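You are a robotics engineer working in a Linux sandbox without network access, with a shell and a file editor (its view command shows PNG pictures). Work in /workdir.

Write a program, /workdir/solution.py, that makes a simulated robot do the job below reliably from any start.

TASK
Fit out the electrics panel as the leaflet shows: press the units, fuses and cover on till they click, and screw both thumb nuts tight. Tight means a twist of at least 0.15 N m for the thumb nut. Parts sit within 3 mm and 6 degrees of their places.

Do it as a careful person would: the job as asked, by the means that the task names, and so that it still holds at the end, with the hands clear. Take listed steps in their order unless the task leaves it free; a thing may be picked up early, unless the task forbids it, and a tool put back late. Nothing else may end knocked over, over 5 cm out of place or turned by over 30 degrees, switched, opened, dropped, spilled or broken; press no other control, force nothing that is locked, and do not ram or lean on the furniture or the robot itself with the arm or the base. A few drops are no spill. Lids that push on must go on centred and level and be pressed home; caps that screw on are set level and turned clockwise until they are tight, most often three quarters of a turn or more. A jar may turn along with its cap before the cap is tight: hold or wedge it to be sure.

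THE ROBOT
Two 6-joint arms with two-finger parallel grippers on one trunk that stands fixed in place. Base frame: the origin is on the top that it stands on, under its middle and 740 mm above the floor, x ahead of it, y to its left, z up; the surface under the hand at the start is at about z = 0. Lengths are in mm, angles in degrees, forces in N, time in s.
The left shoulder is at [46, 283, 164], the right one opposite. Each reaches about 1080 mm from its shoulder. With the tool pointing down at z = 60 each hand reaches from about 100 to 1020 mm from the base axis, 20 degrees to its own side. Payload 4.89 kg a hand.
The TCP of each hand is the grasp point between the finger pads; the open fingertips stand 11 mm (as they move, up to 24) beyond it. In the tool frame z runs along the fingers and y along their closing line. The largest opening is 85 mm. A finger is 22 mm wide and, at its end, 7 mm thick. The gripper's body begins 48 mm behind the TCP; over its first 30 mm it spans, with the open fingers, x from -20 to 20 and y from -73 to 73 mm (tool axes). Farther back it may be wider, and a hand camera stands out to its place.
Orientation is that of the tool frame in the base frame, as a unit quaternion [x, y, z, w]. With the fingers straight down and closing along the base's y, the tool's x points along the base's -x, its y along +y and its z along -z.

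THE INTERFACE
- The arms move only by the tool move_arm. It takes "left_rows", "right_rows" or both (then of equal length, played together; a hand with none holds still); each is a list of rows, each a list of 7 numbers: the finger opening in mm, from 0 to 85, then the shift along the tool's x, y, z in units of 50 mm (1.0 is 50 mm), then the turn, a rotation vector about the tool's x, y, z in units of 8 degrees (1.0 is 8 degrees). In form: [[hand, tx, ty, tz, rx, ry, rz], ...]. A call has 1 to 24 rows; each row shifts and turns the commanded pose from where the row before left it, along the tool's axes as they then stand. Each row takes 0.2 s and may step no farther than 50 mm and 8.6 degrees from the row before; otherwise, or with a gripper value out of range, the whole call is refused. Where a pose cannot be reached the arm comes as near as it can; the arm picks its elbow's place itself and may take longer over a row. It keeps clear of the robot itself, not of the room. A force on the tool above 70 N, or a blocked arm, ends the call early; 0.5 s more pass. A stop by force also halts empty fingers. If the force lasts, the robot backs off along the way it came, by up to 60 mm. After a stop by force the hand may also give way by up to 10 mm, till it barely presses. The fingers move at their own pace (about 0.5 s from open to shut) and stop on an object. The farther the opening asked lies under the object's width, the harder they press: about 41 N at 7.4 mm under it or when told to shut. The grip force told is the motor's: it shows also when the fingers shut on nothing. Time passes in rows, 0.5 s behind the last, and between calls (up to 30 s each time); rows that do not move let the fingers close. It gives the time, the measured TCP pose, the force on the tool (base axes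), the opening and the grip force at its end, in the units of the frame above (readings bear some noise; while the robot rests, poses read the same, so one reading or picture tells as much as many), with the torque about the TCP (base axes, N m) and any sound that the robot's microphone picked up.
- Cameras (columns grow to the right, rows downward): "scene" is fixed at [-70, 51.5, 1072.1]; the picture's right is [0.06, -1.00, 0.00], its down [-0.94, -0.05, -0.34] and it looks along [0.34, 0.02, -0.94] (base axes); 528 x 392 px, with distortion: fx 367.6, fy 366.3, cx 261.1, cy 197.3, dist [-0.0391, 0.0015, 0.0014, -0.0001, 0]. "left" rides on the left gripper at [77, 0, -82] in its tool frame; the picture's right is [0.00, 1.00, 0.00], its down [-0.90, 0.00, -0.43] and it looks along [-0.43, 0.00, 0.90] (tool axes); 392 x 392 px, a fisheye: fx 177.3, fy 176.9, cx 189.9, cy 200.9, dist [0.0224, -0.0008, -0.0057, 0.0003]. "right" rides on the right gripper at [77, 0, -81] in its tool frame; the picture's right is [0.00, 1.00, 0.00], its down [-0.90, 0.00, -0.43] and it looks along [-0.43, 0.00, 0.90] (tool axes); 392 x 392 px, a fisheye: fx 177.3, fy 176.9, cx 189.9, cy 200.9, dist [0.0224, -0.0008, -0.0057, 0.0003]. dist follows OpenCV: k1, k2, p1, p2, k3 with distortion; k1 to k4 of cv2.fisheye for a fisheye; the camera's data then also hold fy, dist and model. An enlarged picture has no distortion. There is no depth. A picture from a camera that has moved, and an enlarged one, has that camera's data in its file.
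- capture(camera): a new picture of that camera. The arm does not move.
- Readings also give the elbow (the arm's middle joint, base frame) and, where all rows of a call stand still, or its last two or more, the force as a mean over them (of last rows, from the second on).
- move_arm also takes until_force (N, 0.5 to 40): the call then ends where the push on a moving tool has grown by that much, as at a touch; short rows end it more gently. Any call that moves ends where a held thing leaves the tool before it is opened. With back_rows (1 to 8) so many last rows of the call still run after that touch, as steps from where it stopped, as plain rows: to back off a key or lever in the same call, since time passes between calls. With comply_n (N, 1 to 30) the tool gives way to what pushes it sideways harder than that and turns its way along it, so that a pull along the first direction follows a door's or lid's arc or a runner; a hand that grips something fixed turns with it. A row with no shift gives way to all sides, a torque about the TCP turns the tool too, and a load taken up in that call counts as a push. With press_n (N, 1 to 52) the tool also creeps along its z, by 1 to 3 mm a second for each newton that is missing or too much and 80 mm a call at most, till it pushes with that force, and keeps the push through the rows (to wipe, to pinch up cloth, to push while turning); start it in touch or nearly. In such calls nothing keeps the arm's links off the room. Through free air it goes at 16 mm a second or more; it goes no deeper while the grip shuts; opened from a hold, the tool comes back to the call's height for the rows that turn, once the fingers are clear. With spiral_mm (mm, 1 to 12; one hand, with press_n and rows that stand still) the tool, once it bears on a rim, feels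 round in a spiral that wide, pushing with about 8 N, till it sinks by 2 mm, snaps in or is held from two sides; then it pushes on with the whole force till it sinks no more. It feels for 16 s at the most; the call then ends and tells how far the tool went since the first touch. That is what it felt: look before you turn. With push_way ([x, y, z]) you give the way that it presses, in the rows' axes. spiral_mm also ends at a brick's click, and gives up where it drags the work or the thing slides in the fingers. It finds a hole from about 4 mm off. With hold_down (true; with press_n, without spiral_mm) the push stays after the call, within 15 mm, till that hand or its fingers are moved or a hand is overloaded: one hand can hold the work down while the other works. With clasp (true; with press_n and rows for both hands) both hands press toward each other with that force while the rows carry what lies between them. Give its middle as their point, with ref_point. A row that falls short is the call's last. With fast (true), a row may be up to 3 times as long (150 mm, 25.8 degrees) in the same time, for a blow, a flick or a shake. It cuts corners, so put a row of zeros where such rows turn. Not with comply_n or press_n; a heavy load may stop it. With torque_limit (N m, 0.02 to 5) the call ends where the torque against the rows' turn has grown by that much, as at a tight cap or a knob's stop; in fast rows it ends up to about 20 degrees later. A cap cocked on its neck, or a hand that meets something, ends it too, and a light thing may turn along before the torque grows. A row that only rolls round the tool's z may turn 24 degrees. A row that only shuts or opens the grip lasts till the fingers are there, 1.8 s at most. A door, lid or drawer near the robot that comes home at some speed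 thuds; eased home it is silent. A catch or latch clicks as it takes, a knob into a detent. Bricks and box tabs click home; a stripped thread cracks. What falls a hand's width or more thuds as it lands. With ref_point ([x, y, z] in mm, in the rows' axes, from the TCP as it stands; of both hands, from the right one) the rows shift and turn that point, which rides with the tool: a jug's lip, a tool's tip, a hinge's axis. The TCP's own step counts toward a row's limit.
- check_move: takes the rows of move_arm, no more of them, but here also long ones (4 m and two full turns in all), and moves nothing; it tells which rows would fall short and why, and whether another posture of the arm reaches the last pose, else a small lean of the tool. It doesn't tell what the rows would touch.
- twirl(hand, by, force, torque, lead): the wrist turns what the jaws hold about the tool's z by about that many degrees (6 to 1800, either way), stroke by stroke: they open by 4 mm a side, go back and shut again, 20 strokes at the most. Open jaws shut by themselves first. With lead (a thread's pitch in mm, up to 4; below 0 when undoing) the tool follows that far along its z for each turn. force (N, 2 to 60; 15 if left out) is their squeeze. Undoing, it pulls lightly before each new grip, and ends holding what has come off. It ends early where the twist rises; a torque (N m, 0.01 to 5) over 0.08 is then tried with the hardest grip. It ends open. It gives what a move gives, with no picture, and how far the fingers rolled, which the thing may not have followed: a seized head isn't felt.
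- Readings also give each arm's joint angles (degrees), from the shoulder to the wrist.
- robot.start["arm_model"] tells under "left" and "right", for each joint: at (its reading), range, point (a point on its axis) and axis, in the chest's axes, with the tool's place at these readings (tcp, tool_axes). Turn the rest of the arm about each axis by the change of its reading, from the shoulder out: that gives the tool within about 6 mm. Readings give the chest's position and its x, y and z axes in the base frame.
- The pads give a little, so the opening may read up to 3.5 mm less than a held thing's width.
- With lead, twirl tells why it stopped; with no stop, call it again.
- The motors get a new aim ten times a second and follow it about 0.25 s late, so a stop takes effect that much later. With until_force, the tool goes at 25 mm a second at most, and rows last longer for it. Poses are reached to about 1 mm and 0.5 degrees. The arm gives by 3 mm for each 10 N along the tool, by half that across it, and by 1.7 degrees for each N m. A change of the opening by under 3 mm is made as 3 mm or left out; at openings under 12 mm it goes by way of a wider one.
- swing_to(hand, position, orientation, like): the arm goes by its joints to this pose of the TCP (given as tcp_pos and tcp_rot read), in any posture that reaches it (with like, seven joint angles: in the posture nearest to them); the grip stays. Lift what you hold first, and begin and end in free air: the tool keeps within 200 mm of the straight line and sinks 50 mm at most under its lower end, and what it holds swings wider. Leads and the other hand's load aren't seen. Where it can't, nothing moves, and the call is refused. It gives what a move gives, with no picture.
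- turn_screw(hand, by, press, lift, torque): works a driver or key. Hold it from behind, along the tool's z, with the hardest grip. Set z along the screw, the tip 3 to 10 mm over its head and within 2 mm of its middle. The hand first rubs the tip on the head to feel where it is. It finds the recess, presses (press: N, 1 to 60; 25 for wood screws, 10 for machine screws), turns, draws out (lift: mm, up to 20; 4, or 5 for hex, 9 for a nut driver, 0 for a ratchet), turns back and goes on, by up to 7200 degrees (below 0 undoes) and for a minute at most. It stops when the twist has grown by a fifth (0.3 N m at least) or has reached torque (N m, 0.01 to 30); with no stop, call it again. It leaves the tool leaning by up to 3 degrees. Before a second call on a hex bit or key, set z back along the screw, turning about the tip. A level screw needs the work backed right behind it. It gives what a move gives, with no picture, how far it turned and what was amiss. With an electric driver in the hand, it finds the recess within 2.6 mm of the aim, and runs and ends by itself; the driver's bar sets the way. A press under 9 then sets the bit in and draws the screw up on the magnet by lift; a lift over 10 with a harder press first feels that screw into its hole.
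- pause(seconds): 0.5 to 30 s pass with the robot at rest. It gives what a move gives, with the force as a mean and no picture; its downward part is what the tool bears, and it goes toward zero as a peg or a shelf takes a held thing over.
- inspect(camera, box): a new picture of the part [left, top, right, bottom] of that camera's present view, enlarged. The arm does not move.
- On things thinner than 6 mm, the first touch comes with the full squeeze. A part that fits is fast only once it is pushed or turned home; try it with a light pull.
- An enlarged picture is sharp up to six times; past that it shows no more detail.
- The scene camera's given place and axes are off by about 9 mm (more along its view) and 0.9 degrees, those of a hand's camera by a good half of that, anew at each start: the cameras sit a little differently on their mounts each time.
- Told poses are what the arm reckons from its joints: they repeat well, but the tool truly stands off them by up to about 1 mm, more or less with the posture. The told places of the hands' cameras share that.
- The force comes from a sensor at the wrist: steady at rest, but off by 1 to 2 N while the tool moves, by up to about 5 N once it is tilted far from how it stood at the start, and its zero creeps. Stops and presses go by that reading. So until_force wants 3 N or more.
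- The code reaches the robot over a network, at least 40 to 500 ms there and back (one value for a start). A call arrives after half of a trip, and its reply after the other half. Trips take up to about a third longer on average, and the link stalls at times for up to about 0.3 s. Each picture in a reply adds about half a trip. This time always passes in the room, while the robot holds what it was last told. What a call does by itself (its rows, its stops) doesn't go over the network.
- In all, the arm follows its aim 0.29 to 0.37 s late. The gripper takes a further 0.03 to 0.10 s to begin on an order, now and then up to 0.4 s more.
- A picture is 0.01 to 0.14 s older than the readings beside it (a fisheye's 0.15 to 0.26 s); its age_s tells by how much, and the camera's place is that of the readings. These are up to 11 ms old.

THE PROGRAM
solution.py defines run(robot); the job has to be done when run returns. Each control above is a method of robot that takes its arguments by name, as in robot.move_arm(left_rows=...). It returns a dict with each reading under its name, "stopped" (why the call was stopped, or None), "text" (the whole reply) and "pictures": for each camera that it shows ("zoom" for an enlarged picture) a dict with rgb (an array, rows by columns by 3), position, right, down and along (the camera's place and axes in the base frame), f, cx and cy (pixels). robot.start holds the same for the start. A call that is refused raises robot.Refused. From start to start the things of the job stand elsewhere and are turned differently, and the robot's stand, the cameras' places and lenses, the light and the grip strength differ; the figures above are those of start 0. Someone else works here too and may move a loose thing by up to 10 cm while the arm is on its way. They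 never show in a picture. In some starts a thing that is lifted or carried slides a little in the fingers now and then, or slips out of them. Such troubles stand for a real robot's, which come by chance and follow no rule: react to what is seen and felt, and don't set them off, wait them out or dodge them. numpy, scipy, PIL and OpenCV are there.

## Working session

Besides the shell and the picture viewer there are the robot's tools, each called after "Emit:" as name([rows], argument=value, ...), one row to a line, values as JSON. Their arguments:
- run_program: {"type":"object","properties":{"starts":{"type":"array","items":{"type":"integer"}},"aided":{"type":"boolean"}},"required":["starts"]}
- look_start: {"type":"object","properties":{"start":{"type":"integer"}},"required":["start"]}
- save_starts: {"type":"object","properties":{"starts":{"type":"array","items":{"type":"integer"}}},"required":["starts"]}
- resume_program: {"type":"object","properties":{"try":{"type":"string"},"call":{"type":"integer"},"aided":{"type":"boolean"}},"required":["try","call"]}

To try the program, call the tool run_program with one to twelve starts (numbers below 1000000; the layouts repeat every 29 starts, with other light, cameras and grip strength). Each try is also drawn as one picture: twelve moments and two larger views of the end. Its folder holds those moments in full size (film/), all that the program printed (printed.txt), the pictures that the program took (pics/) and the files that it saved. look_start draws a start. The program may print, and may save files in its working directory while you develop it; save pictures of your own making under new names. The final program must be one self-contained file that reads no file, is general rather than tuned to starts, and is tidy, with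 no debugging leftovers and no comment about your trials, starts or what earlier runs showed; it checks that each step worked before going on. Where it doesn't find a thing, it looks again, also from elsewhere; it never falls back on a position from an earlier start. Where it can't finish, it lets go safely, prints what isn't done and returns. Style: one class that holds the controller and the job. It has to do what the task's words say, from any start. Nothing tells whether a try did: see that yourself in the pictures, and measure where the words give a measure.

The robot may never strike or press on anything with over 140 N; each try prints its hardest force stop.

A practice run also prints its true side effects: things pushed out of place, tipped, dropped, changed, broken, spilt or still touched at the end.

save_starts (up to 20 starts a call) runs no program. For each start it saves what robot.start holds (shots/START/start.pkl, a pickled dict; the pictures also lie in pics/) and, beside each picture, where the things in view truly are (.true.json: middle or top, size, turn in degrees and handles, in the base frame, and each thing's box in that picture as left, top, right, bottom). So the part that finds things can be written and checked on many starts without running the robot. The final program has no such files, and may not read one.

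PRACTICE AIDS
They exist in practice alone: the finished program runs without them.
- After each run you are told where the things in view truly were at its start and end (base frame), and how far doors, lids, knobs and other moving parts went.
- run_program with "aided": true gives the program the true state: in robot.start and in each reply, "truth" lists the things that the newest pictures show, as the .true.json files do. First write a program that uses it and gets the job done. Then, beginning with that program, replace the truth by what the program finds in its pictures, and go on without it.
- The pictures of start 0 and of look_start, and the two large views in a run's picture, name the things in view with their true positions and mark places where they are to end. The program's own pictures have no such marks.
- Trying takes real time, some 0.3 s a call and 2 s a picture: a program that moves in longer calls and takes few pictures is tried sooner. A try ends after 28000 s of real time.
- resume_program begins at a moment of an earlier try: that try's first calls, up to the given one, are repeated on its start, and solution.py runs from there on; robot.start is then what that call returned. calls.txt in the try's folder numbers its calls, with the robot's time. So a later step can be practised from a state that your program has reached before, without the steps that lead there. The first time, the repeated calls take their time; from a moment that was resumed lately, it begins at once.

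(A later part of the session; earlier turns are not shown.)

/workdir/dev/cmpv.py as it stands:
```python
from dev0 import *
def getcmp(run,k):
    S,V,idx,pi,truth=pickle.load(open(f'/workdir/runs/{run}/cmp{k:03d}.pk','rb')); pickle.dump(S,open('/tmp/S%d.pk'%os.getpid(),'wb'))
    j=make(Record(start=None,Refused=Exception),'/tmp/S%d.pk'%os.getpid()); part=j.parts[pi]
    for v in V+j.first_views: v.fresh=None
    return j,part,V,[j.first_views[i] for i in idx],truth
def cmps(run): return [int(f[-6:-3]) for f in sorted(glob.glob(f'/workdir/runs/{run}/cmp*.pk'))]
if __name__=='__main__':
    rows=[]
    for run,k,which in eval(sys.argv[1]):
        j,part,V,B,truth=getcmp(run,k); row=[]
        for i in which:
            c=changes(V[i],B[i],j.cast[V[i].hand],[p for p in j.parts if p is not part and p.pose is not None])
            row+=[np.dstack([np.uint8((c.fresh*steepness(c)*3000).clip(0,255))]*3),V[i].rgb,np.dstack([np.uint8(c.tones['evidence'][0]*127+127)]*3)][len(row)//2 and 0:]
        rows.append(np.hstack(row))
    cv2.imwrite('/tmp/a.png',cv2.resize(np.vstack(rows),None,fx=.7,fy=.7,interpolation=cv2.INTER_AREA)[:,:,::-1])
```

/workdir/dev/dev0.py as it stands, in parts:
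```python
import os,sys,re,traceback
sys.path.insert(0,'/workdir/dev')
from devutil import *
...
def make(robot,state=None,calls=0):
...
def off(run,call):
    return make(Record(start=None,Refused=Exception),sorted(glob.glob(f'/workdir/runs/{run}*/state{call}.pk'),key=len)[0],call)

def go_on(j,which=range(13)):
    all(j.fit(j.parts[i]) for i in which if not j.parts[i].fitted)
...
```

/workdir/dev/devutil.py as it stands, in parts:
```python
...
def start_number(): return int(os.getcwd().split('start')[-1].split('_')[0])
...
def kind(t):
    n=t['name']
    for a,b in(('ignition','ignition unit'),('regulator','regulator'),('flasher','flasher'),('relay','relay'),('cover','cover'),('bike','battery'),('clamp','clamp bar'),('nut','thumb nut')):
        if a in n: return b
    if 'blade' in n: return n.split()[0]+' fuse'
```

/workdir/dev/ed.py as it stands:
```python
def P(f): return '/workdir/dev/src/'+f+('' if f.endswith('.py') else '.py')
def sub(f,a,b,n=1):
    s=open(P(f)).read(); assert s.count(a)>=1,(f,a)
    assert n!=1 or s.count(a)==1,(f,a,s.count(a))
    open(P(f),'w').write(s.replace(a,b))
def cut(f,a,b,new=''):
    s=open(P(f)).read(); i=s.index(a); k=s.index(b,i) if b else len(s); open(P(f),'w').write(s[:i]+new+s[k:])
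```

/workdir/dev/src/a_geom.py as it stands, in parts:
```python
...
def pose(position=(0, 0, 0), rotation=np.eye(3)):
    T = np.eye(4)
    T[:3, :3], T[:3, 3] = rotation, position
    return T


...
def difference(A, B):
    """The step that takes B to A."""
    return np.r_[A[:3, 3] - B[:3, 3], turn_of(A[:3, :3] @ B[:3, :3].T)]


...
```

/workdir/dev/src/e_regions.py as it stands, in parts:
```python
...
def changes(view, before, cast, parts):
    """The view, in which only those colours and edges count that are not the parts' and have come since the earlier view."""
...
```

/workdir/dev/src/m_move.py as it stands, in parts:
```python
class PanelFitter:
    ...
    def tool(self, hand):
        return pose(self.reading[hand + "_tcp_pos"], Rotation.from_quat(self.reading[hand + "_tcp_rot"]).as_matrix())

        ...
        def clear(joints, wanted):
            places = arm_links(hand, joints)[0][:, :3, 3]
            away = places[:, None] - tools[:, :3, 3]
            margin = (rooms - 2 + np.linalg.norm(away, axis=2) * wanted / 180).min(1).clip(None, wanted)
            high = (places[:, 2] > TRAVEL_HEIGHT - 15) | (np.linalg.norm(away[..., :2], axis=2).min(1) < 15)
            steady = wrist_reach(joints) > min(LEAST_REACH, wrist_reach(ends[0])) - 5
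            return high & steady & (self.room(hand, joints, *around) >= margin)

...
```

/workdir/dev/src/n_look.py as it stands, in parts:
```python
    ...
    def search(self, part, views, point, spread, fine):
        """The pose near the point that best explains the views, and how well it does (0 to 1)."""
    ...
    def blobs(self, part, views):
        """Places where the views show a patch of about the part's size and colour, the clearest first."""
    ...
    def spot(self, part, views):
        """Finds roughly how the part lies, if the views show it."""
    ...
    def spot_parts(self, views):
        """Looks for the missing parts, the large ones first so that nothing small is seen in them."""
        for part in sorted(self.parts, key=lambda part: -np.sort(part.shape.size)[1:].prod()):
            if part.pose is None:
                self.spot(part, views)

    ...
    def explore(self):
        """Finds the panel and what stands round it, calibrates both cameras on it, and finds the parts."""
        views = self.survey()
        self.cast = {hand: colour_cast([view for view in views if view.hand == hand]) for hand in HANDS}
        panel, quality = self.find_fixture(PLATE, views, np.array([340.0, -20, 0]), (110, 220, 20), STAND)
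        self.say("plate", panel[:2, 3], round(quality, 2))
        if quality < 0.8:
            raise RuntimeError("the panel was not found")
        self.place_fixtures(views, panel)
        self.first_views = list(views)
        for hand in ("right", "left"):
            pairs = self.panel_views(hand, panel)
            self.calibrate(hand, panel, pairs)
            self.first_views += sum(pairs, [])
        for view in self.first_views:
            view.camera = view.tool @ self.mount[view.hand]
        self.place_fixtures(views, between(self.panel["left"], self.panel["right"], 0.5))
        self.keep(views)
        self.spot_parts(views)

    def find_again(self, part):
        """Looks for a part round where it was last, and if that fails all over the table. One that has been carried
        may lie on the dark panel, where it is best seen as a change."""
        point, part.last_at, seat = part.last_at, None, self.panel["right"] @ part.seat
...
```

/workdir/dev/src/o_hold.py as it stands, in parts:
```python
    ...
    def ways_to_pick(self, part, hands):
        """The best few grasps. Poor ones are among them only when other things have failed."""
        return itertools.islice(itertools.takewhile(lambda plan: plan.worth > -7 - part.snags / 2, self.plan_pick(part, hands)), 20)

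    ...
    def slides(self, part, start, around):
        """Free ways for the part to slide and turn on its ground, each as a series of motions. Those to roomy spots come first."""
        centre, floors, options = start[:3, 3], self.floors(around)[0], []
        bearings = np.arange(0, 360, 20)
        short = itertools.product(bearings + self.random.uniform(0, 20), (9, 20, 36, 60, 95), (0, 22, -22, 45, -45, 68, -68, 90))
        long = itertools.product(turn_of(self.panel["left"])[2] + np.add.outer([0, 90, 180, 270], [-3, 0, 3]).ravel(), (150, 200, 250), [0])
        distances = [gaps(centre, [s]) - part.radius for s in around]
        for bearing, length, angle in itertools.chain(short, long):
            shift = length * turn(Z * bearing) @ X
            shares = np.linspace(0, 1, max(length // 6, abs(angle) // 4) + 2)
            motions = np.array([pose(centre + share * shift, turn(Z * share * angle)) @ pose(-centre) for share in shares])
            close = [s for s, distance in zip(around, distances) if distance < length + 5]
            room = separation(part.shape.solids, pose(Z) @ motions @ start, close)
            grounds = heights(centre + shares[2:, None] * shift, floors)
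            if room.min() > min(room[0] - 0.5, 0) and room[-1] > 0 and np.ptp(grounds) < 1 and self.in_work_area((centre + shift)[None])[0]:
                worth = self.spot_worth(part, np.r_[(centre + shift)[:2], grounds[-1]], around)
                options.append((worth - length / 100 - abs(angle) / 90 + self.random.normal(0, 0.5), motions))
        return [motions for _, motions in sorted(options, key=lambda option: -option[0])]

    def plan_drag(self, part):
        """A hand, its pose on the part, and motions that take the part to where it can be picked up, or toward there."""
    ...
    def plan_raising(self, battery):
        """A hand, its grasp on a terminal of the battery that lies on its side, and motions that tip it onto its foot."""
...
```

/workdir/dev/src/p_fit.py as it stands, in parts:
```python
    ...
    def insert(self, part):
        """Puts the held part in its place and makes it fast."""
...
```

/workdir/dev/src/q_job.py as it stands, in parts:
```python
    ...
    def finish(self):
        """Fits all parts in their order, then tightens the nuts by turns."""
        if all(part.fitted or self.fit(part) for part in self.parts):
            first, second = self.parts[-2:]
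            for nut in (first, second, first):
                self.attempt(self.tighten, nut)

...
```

```bash
cd /workdir/dev; sed -i 's/(150, 200, 250), \[0\])/(150, 200, 250, 330), [0])/' src/o_hold.py; python - <<'EOF'
from dev0 import *
j=off('046_start20',894); b=j.parts[9]
t0=time.time(); p=j.plan_drag(b); print(p.hand,p.tool[:3,3],p.tool[:3,2],difference(p.motions[-1]@b.pose,b.pose),time.time()-t0)
b.pose=p.motions[-1]@b.pose; r=j.plan_raising(b); print(r and r.hand)
EOF
python - <<'EOF'
import sys; sys.path.insert(0,'/workdir/dev')
from cmpv import *
import resource
print(resource.getrusage(0).ru_maxrss/1e3)
j,part,V,B,truth=getcmp('046_start17',39); print(resource.getrusage(0).ru_maxrss/1e3)
C=[changes(v,b,j.cast[v.hand],[p for p in j.parts if p is not part and p.pose is not None]) for v,b in zip(V,B)];print(resource.getrusage(0).ru_maxrss/1e3)
j.note_spot=lambda *a:None
j.spot(part,C);print(resource.getrusage(0).ru_maxrss/1e3)
j.search(part,C[::2],part.pose[:3,3],6,True);print(resource.getrusage(0).ru_maxrss/1e3)
list(j.ways_to_pick(part,HANDS));print(resource.getrusage(0).ru_maxrss/1e3)
j.plan_drag(part);print(resource.getrusage(0).ru_maxrss/1e3)
EOF
```

```text
right [509.8 -28.3  82.3] [ 0.  0. -1.] [  -0. -330.    0.    0.    0.    0.] 4.395113706588745
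None
105.348
134.112
258.696
258.696
258.696
258.696
258.696
```

```bash
cd /workdir/dev; python - <<'EOF'
from ed import *
sub('n_look','''        self.spot_parts(views)

    def find_again''','''        self.spot_parts(views)
        for view in self.first_views:
            view.tones.clear()

    def find_again''')
EOF
cat > ../resm.sh <<'EOF'
# usage: sh resm.sh "{start:(run,call,[part indices]),...}"
cat > /workdir/solution.py <<EOT
import sys; sys.path.insert(0,'/workdir/dev')
from dev0 import *
def run(robot):
    run,call,which=$1[start_number()]
    j=make(robot,f'/workdir/runs/{run}_start{start_number()}/state{call}.pk',call); j.patience=12
    try: go_on(j,which) if which else j.finish()
    except SystemExit as e: print(e)
EOT
EOF
for p in "17 relay" "22 thumb" "15 thumb" "9 clamp"; do set -- $p; grep "DROP $2" ../runs/046_start$1/log.txt | head -1; done; grep -n "def start_number" -A3 devutil.py; sh ../resm.sh "{17:('046',334,[3]),22:('046',989,[11]),15:('046',958,[12,11]),9:('046',865,[10]),20:('046',894,[9])}"
```

```text
[334 657s] STOP DROP relay [ 302. -143.  180.]
[988 1832s] STOP DROP thumb nut [379.  73. 205.]
[957 1796s] STOP DROP thumb nut [378.  40. 192.]
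[865 1512s] STOP DROP clamp bar [364.  10. 201.]
12:def start_number(): return int(os.getcwd().split('start')[-1].split('_')[0])
13-def truth_of(n):
14-    T={}
15-    for c in ['scene','left','right']:
```

```bash
cd /workdir; sh resm.sh "{17:('046',334,[3]),22:('046',988,[11]),15:('046',957,[11,12]),9:('046',865,[10]),20:('046',894,[9])}"; ls runs/046_start22/state988.pk runs/046_start15/state957.pk
```

```text
runs/046_start15/state957.pk
runs/046_start22/state988.pk
```

Emit:
resume_program(try="046_start17", call=334, aided=true)

```text
start 17: the program ran to its end; ended at 789 s after 64 calls; force stops 0; side effects: none; picture: runs/047_start17/film.png
truly, at the start (base frame, mm): bike battery middle [414.0, 229.0, 58.0], turned 83.0 degrees; battery clamp bar middle [348.0, 217.0, 26.0], turned -90.0 degrees; thumb nut middle [263.0, 146.0, 19.0], turned -146.0 degrees; thumb nut middle [230.0, -19.0, 19.0], turned -92.0 degrees; red blade fuse middle [257.0, 228.0, 15.0], turned 26.0 degrees; blue blade fuse middle [167.0, 242.0, 3.0], turned 89.0 degrees; yellow blade fuse middle [210.0, -136.0, 15.0], turned -127.0 degrees; green blade fuse middle [192.0, 167.0, 15.0], turned -180.0 degrees; fuse cover middle [222.0, -247.0, 25.0], turned 8.0 degrees; ignition unit middle [399.0, -234.0, 24.0], turned 67.0 degrees; finned regulator middle [394.0, -380.0, 25.0], turned -113.0 degrees; starter relay middle [471.0, -296.0, 26.0], turned -128.0 degrees; flasher can middle [386.0, -502.0, 15.0], turned -139.0 degrees; electrics leaflet middle [625.0, -4.0, 133.0], turned -91.0 degrees; electrics panel middle [363.0, -45.0, 76.0], turned -90.0 degrees; electrics board middle [343.0, -45.0, 11.0], turned -90.0 degrees
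truly, at the end (base frame, mm): bike battery middle [414.0, 229.0, 58.0], turned 83.0 degrees; battery clamp bar middle [348.0, 217.0, 26.0], turned -90.0 degrees; thumb nut middle [263.0, 146.0, 19.0], turned -146.0 degrees; thumb nut middle [230.0, -19.0, 19.0], turned -92.0 degrees; red blade fuse middle [257.0, 228.0, 15.0], turned 26.0 degrees; blue blade fuse middle [167.0, 242.0, 3.0], turned 89.0 degrees; yellow blade fuse middle [210.0, -136.0, 15.0], turned -127.0 degrees; green blade fuse middle [192.0, 167.0, 15.0], turned -180.0 degrees; fuse cover middle [222.0, -247.0, 25.0], turned 8.0 degrees; ignition unit middle [421.0, -130.0, 61.0], turned 90.0 degrees; finned regulator middle [367.0, -130.0, 57.0], turned 90.0 degrees; starter relay middle [311.0, -85.0, 54.0], turned 91.0 degrees; flasher can middle [311.0, -150.0, 57.0], turned -90.0 degrees; electrics panel middle [363.0, -45.0, 76.0], turned -90.0 degrees; electrics board middle [343.0, -45.0, 11.0], turned -90.0 degrees; electrics leaflet middle [625.0, -4.0, 133.0], turned -91.0 degrees
```

Emit:
resume_program(try="046_start22", call=988, aided=true)

```text
start 22: the program ran to its end; ended at 2035 s after 56 calls; force stops 0; side effects: none; picture: runs/048_start22/film.png
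truly, at the start (base frame, mm): bike battery middle [428.0, 175.0, 58.0], turned -122.0 degrees; battery clamp bar middle [348.0, 217.0, 26.0], turned -90.0 degrees; thumb nut middle [207.0, 71.0, 19.0], turned 121.0 degrees; thumb nut middle [253.0, 224.0, 19.0], turned -44.0 degrees; red blade fuse middle [197.0, -67.0, 15.0], turned -127.0 degrees; green blade fuse middle [205.0, -22.0, 15.0], turned -8.0 degrees; fuse cover middle [200.0, -238.0, 25.0], turned -177.0 degrees; ignition unit middle [450.0, -320.0, 24.0], turned -175.0 degrees; finned regulator middle [422.0, -434.0, 20.0], turned 140.0 degrees; starter relay middle [369.0, -225.0, 26.0], turned 41.0 degrees; flasher can middle [480.0, -455.0, 15.0], turned -76.0 degrees; electrics leaflet middle [616.0, -26.0, 133.0], turned -89.0 degrees; electrics panel middle [363.0, -45.0, 76.0], turned -90.0 degrees; electrics board middle [343.0, -45.0, 11.0], turned -90.0 degrees
truly, at the end (base frame, mm): bike battery middle [412.0, 9.0, 78.0], turned -90.0 degrees; battery clamp bar middle [413.0, 10.0, 121.0], turned -90.0 degrees; thumb nut middle [413.0, 81.0, 134.0], turned 148.0 degrees; thumb nut middle [253.0, 224.0, 19.0], turned -44.0 degrees; red blade fuse middle [315.0, 63.0, 49.0], turned 90.0 degrees; green blade fuse middle [315.0, -9.0, 49.0], turned -90.0 degrees; fuse cover middle [315.0, 27.0, 51.0], turned -90.0 degrees; ignition unit middle [421.0, -130.0, 61.0], turned 90.0 degrees; finned regulator middle [367.0, -130.0, 57.0], turned -90.0 degrees; starter relay middle [311.0, -85.0, 54.0], turned -90.0 degrees; flasher can middle [311.0, -150.0, 57.0], turned -90.0 degrees; electrics panel middle [363.0, -45.0, 76.0], turned -90.0 degrees; electrics board middle [343.0,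 -45.0, 11.0], turned -90.0 degrees; electrics leaflet middle [616.0, -26.0, 133.0], turned -89.0 degrees; orange washing basket middle [348.0, 441.0, 43.0], turned -90.0 degrees; blue work shirt middle [340.0, 460.0, 44.0], its own corners (two of the hem, then the upper outer ends) [[346.0, 551.0, 6.0], [358.0, 448.0, 6.0], [222.0, 547.0, 17.0], [418.0, 526.0, 5.0]], the middle of its top edge [302.0, 345.0, 8.0], 12% lying open
```

Emit:
resume_program(try="046_start15", call=957, aided=true)

```text
start 15: the program ran to its end; ended at 2029 s after 84 calls; force stops 0; side effects: none; picture: runs/049_start15/film.png
truly, at the start (base frame, mm): bike battery middle [452.0, 281.0, 58.0], turned 129.0 degrees; battery clamp bar middle [348.0, 217.0, 26.0], turned -90.0 degrees; thumb nut middle [157.0, 262.0, 7.0], turned -100.0 degrees; thumb nut middle [211.0, -89.0, 19.0], turned 108.0 degrees; red blade fuse middle [155.0, 210.0, 3.0], turned 72.0 degrees; blue blade fuse middle [211.0, 67.0, 15.0], turned -59.0 degrees; yellow blade fuse middle [183.0, 142.0, 9.0], turned -172.0 degrees; green blade fuse middle [134.0, -68.0, 3.0], turned -116.0 degrees; fuse cover middle [233.0, -310.0, 25.0], turned -90.0 degrees; ignition unit middle [394.0, -245.0, 24.0], turned -73.0 degrees; finned regulator middle [425.0, -408.0, 25.0], turned 84.0 degrees; starter relay middle [479.0, -313.0, 26.0], turned -122.0 degrees; flasher can middle [406.0, -344.0, 27.0], turned 6.0 degrees; electrics leaflet middle [632.0, -41.0, 133.0], turned -91.0 degrees; electrics panel middle [363.0, -45.0, 76.0], turned -90.0 degrees; electrics board middle [343.0, -45.0, 11.0], turned -90.0 degrees
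truly, at the end (base frame, mm): bike battery middle [414.0, 9.0, 78.0], turned -90.0 degrees; battery clamp bar middle [413.0, 10.0, 121.0], turned -90.0 degrees; thumb nut middle [413.0, -61.0, 134.0], turned -117.0 degrees; thumb nut middle [413.0, 81.0, 134.0], turned 177.0 degrees; red blade fuse middle [315.0, 63.0, 49.0], turned -90.0 degrees; blue blade fuse middle [315.0, 39.0, 49.0], turned -90.0 degrees; yellow blade fuse middle [315.0, 15.0, 49.0], turned -90.0 degrees; green blade fuse middle [315.0, -9.0, 49.0], turned 90.0 degrees; fuse cover middle [315.0, 27.0, 51.0], turned 90.0 degrees; ignition unit middle [421.0, -130.0, 61.0], turned -90.0 degrees; finned regulator middle [367.0, -130.0, 57.0], turned -90.0 degrees; starter relay middle [311.0, -85.0, 54.0], turned -1.0 degrees; flasher can middle [311.0, -150.0, 57.0], turned 90.0 degrees; electrics panel middle [363.0, -45.0, 76.0], turned -90.0 degrees; electrics board middle [343.0, -45.0, 11.0], turned -90.0 degrees; electrics leaflet middle [632.0, -41.0, 133.0], turned -91.0 degrees
```

Emit:
resume_program(try="046_start9", call=865, aided=true)

```text
start 9: the program ran to its end; ended at 2780 s after 860 calls; force stops 0; side effects: none; picture: runs/050_start9/film.png
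truly, at the start (base frame, mm): bike battery middle [429.0, 243.0, 58.0], turned -176.0 degrees; battery clamp bar middle [298.0, 217.0, 26.0], turned -90.0 degrees; thumb nut middle [185.0, 31.0, 19.0], turned 13.0 degrees; thumb nut middle [180.0, 320.0, 19.0], turned 81.0 degrees; red blade fuse middle [126.0, 200.0, 3.0], turned 7.0 degrees; blue blade fuse middle [209.0, 232.0, 15.0], turned 14.0 degrees; green blade fuse middle [149.0, 35.0, 15.0], turned -10.0 degrees; fuse cover middle [230.0, -227.0, 25.0], turned -8.0 degrees; ignition unit middle [437.0, -245.0, 24.0], turned 2.0 degrees; finned regulator middle [461.0, -342.0, 21.0], turned -135.0 degrees; starter relay middle [338.0, -292.0, 26.0], turned -29.0 degrees; flasher can middle [331.0, -385.0, 27.0], turned -67.0 degrees; electrics leaflet middle [576.0, -14.0, 133.0], turned -92.0 degrees; electrics panel middle [313.0, -45.0, 76.0], turned -90.0 degrees; blue work shirt middle [375.0, 494.0, 48.0], its own corners (two of the hem, then the upper outer ends) [[364.0, 588.0, 8.0], [395.0, 484.0, 6.0], [242.0, 570.0, 16.0], [433.0, 566.0, 5.0]], the middle of its top edge [345.0, 382.0, 8.0], 12% lying open; orange washing basket middle [353.0, 486.0, 43.0], turned -88.0 degrees
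truly, at the end (base frame, mm): bike battery middle [363.0, 10.0, 78.0], turned -90.0 degrees; battery clamp bar middle [342.0, 98.0, 82.0], turned -68.0 degrees; thumb nut middle [185.0, 31.0, 19.0], turned 13.0 degrees; thumb nut middle [180.0, 320.0, 19.0], turned 81.0 degrees; blue blade fuse middle [265.0, 39.0, 49.0], turned -90.0 degrees; green blade fuse middle [265.0, -9.0, 49.0], turned 90.0 degrees; fuse cover middle [265.0, 27.0, 51.0], turned 90.0 degrees; ignition unit middle [371.0, -130.0, 61.0], turned -90.0 degrees; finned regulator middle [317.0, -130.0, 57.0], turned -90.0 degrees; starter relay middle [261.0, -85.0, 54.0], turned -90.0 degrees; flasher can middle [261.0, -150.0, 57.0], turned 90.0 degrees; electrics panel middle [313.0, -45.0, 76.0], turned -90.0 degrees; electrics board middle [293.0, -45.0, 11.0], turned -90.0 degrees; electrics leaflet middle [576.0, -14.0, 133.0], turned -92.0 degrees
clamp bar: it was not made out from close by
clamp bar: it is nowhere to be seen
clamp bar: it is nowhere to be seen
clamp bar: it is nowhere to be seen
clamp bar: it is nowhere to be seen
clamp bar: it is nowhere to be seen
clamp bar: it is nowhere to be seen
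clamp bar: it is nowhere to be seen
clamp bar: it is nowhere to be seen
clamp bar: it is nowhere to be seen
clamp bar: it is nowhere to be seen
clamp bar: it is nowhere to be seen
clamp bar: it is nowhere to be seen
too many troubles
```

Emit:
resume_program(try="046_start20", call=894, aided=true)

```text
start 20: the program ran to its end; ended at 2135 s after 106 calls; force stops 0; side effects: none; picture: runs/051_start20/film.png
truly, at the start (base frame, mm): bike battery middle [423.0, 237.0, 58.0], turned 56.0 degrees; battery clamp bar middle [348.0, 217.0, 26.0], turned -90.0 degrees; thumb nut middle [253.0, 138.0, 19.0], turned -43.0 degrees; thumb nut middle [219.0, -27.0, 19.0], turned -100.0 degrees; red blade fuse middle [128.0, 263.0, 3.0], turned 133.0 degrees; blue blade fuse middle [178.0, -45.0, 3.0], turned -71.0 degrees; yellow blade fuse middle [157.0, 298.0, 3.0], turned 95.0 degrees; green blade fuse middle [212.0, 97.0, 15.0], turned 162.0 degrees; fuse cover middle [124.0, -209.0, 13.0], turned 35.0 degrees; ignition unit middle [468.0, -316.0, 24.0], turned 75.0 degrees; finned regulator middle [394.0, -327.0, 25.0], turned -73.0 degrees; starter relay middle [388.0, -256.0, 26.0], turned 31.0 degrees; flasher can middle [342.0, -475.0, 15.0], turned -54.0 degrees; electrics leaflet middle [628.0, -74.0, 133.0], turned -89.0 degrees; electrics panel middle [363.0, -45.0, 76.0], turned -90.0 degrees; electrics board middle [343.0, -45.0, 11.0], turned -90.0 degrees
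truly, at the end (base frame, mm): bike battery middle [516.0, -46.0, 32.0], turned -92.0 degrees; battery clamp bar middle [348.0, 217.0, 26.0], turned -90.0 degrees; thumb nut middle [253.0, 138.0, 19.0], turned -42.0 degrees; thumb nut middle [219.0, -27.0, 19.0], turned -100.0 degrees; red blade fuse middle [314.0, 63.0, 49.0], turned -90.0 degrees; blue blade fuse middle [315.0, 39.0, 49.0], turned -90.0 degrees; yellow blade fuse middle [315.0, 15.0, 49.0], turned 90.0 degrees; green blade fuse middle [315.0, -9.0, 49.0], turned -90.0 degrees; fuse cover middle [315.0, 27.0, 51.0], turned 90.0 degrees; ignition unit middle [421.0, -130.0, 61.0], turned -90.0 degrees; finned regulator middle [367.0, -130.0, 57.0], turned -90.0 degrees; starter relay middle [311.0, -85.0, 54.0], turned 0.0 degrees; flasher can middle [311.0, -150.0, 57.0], turned -90.0 degrees; electrics leaflet middle [645.0, -78.0, 133.0], turned -92.0 degrees; electrics panel middle [363.0, -45.0, 76.0], turned -90.0 degrees; electrics board middle [343.0, -45.0, 11.0], turned -90.0 degrees
battery: no way was found to grasp it
battery: no way was found to grasp it
```

```bash
cd /workdir/runs; grep -v -E "saved|TROUBLE" 050_start9/log.txt | head -12 | cut -c1-140; grep -v -E "saved" 051_start20/log.txt | head -24 | cut -c1-170; cd ../dev; cat > t_c6.py <<'EOF'
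from cmpv import *
np.set_printoptions(precision=0)
run='050_start9'; j,part,V,B,truth=getcmp(run,cmps(run)[0])
C=[changes(v,b,j.cast[v.hand],[p for p in j.parts if p is not part and p.pose is not None]) for v,b in zip(V,B)]
t=np.array([t['centre'] for t in truth if kind(t)==part.name][0]); print(t)
for pt in j.blobs(part,C)[:6]:
    print(pt,[(round(np.linalg.norm(T[:3,3]-t)),round(q,2)) for T,q in [j.search(part,C,pt,3+part.radius/4,False) for _ in range(3)] if T is not None])
cv2.imwrite('/tmp/a.png',cv2.resize(np.vstack([np.hstack([V[i].rgb for i in(1,3,5,7)]),np.hstack([np.dstack([np.uint8(C[i].tones['evidence'][1]*127+127)]*3) for i in(1,3,5,7)])]),None,fx=.7,fy=.7,interpolation=cv2.INTER_AREA)[:,:,::-1])
EOF
python t_c6.py
```

```text
[865 1512s] ----- clamp bar
[880 1535s] compared 8 cmp1
[880 1535s] spot clamp bar 0.49 [412.3 152.9  23.1] err 107
[886 1550s] exam clamp bar NONE
[899 1567s] compared 8 cmp2
[899 1567s] spot clamp bar NONE
[906 1585s] spot clamp bar NONE
[934 1616s] spot clamp bar NONE
[998 1711s] compared 32 cmp3
[998 1711s] spot clamp bar NONE
[1027 1752s] spot clamp bar NONE
[1088 1842s] compared 32 cmp4
[894 1875s] ----- battery
[900 1886s] exam battery right q0.70 [515. -31.  32.] err [ 0.3  0.5 -0.5] tilt 102.2/103 v1
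[900 1886s] drag right [508.3 -32.2  83.6] [  0.   0. -10.] [  -0. -330.    0.    0.    0.    0.]
[909 1917s] dragged off [  0.4 328.8  -0.6   0.7  -0.2  -0.5] F [ 0.6 -0.1  0.9] M [-0.12, -0.02, 0.03] op 0.0 ['the force on the tool changed by as much as was asked']
[918 1933s] exam battery right q0.68 [516. -34.  31.] err [-0.1 -0.1 -0.5] tilt 101.8/103 v2
[918 1933s] drag right [507.1 -29.6  83.4] [  0.   0. -10.] [  -0. -330.    0.    0.    0.    0.]
[927 1957s] dragged off [  0.6 329.4  -0.3   1.3   0.   -0.2] F [ 1.  -0.9  1.8] M [-0.1, -0.09, 0.04] op 0.0 ['the force on the tool changed by as much as was asked']
[937 1973s] exam battery right q0.70 [516. -37.  31.] err [-0.1  1.2 -0.9] tilt 101.4/103 v3
[937 1973s] drag right [508.3 -31.9  82.3] [  0.   0. -10.] [  -0. -330.    0.    0.    0.    0.]
[946 2001s] dragged off [  0.4 329.   -0.2   0.5  -0.2  -0. ] F [ 0.2 -0.6  1.7] M [-0.17, -0.11, 0.03] op 0.0 ['the force on the tool changed by as much as was asked']
[955 2019s] exam battery right q0.76 [515. -41.  32.] err [-0.6  0.7 -0.5] tilt 101.5/103 v4
[955 2019s] drag right [506.1 -42.   83.4] [-1.9 -1.5 -9.7] [  -0. -330.    0.    0.    0.    0.]
[964 2045s] dragged off [  0.8 329.4  -0.7   0.3  -0.   -0.4] F [-0.4 -0.7  0.9] M [-0.03, -0.21, 0.07] op 0.0 ['the force on the tool changed by as much as was asked']
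[975 2068s] exam battery right q0.76 [516. -43.  31.] err [-0.2 -0.1 -1.5] tilt 101.5/103 v5
[975 2068s] TROUBLE RuntimeError('no way was found to grasp it') | advance pick plan_drag 
[981 2087s] exam battery right q0.75 [516. -43.  31.] err [ 0.   0.1 -0.8] tilt 101.8/103 v6
[981 2087s] drag right [506.2 -43.1  83.5] [  0.   0. -10.] [  -0. -330.    0.    0.    0.    0.]
[990 2113s] dragged off [  0.8 329.1  -0.8   1.   -0.   -0.1] F [ 0.9 -0.2  1.7] M [-0.17, -0.01, 0.02] op 0.0 ['the force on the tool changed by as much as was asked']
[1000 2135s] exam battery right q0.76 [516. -46.  31.] err [-0.3  0.5 -1.4] tilt 101.5/103 v7
[1000 2135s] TROUBLE RuntimeError('no way was found to grasp it') | advance pick plan_drag 
[342.  98.  82.]
[351.  97.  37.] [(8, np.float64(0.44)), (5, np.float64(0.4)), (9, np.float64(0.39))]
[375. 151.  19.] [(125, np.float64(0.18)), (115, np.float64(0.18)), (102, np.float64(0.24))]
[458. 173.   7.] [(128, np.float64(0.39)), (118, np.float64(0.51)), (126, np.float64(0.51))]
```

View /tmp/a.png

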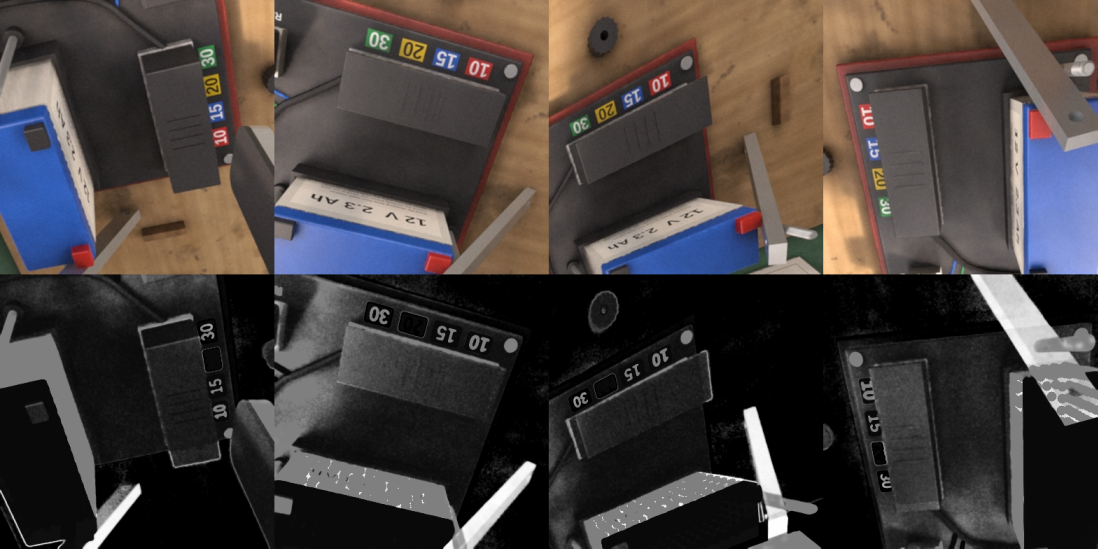

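```bash
cd /workdir/dev; wc -l src/*.py; cat stub.py; ls /workdir/runs | tail -12
```

```text
   283 src/a_geom.py
   117 src/b_edge.py
   167 src/c_arm.py
   124 src/d_things.py
   205 src/e_regions.py
    77 src/f_grasp.py
   230 src/m_move.py
   305 src/n_look.py
   497 src/o_hold.py
   173 src/p_fit.py
    78 src/q_job.py
  2256 total
import sys; sys.path.insert(0,'/workdir/dev')
from dev0 import *
def run(robot):
    try: make(robot).do_job()
    except SystemExit as e: print(e)
046_start15
046_start17
046_start18
046_start20
046_start22
046_start6
046_start9
047_start17
048_start22
049_start15
050_start9
051_start20
```

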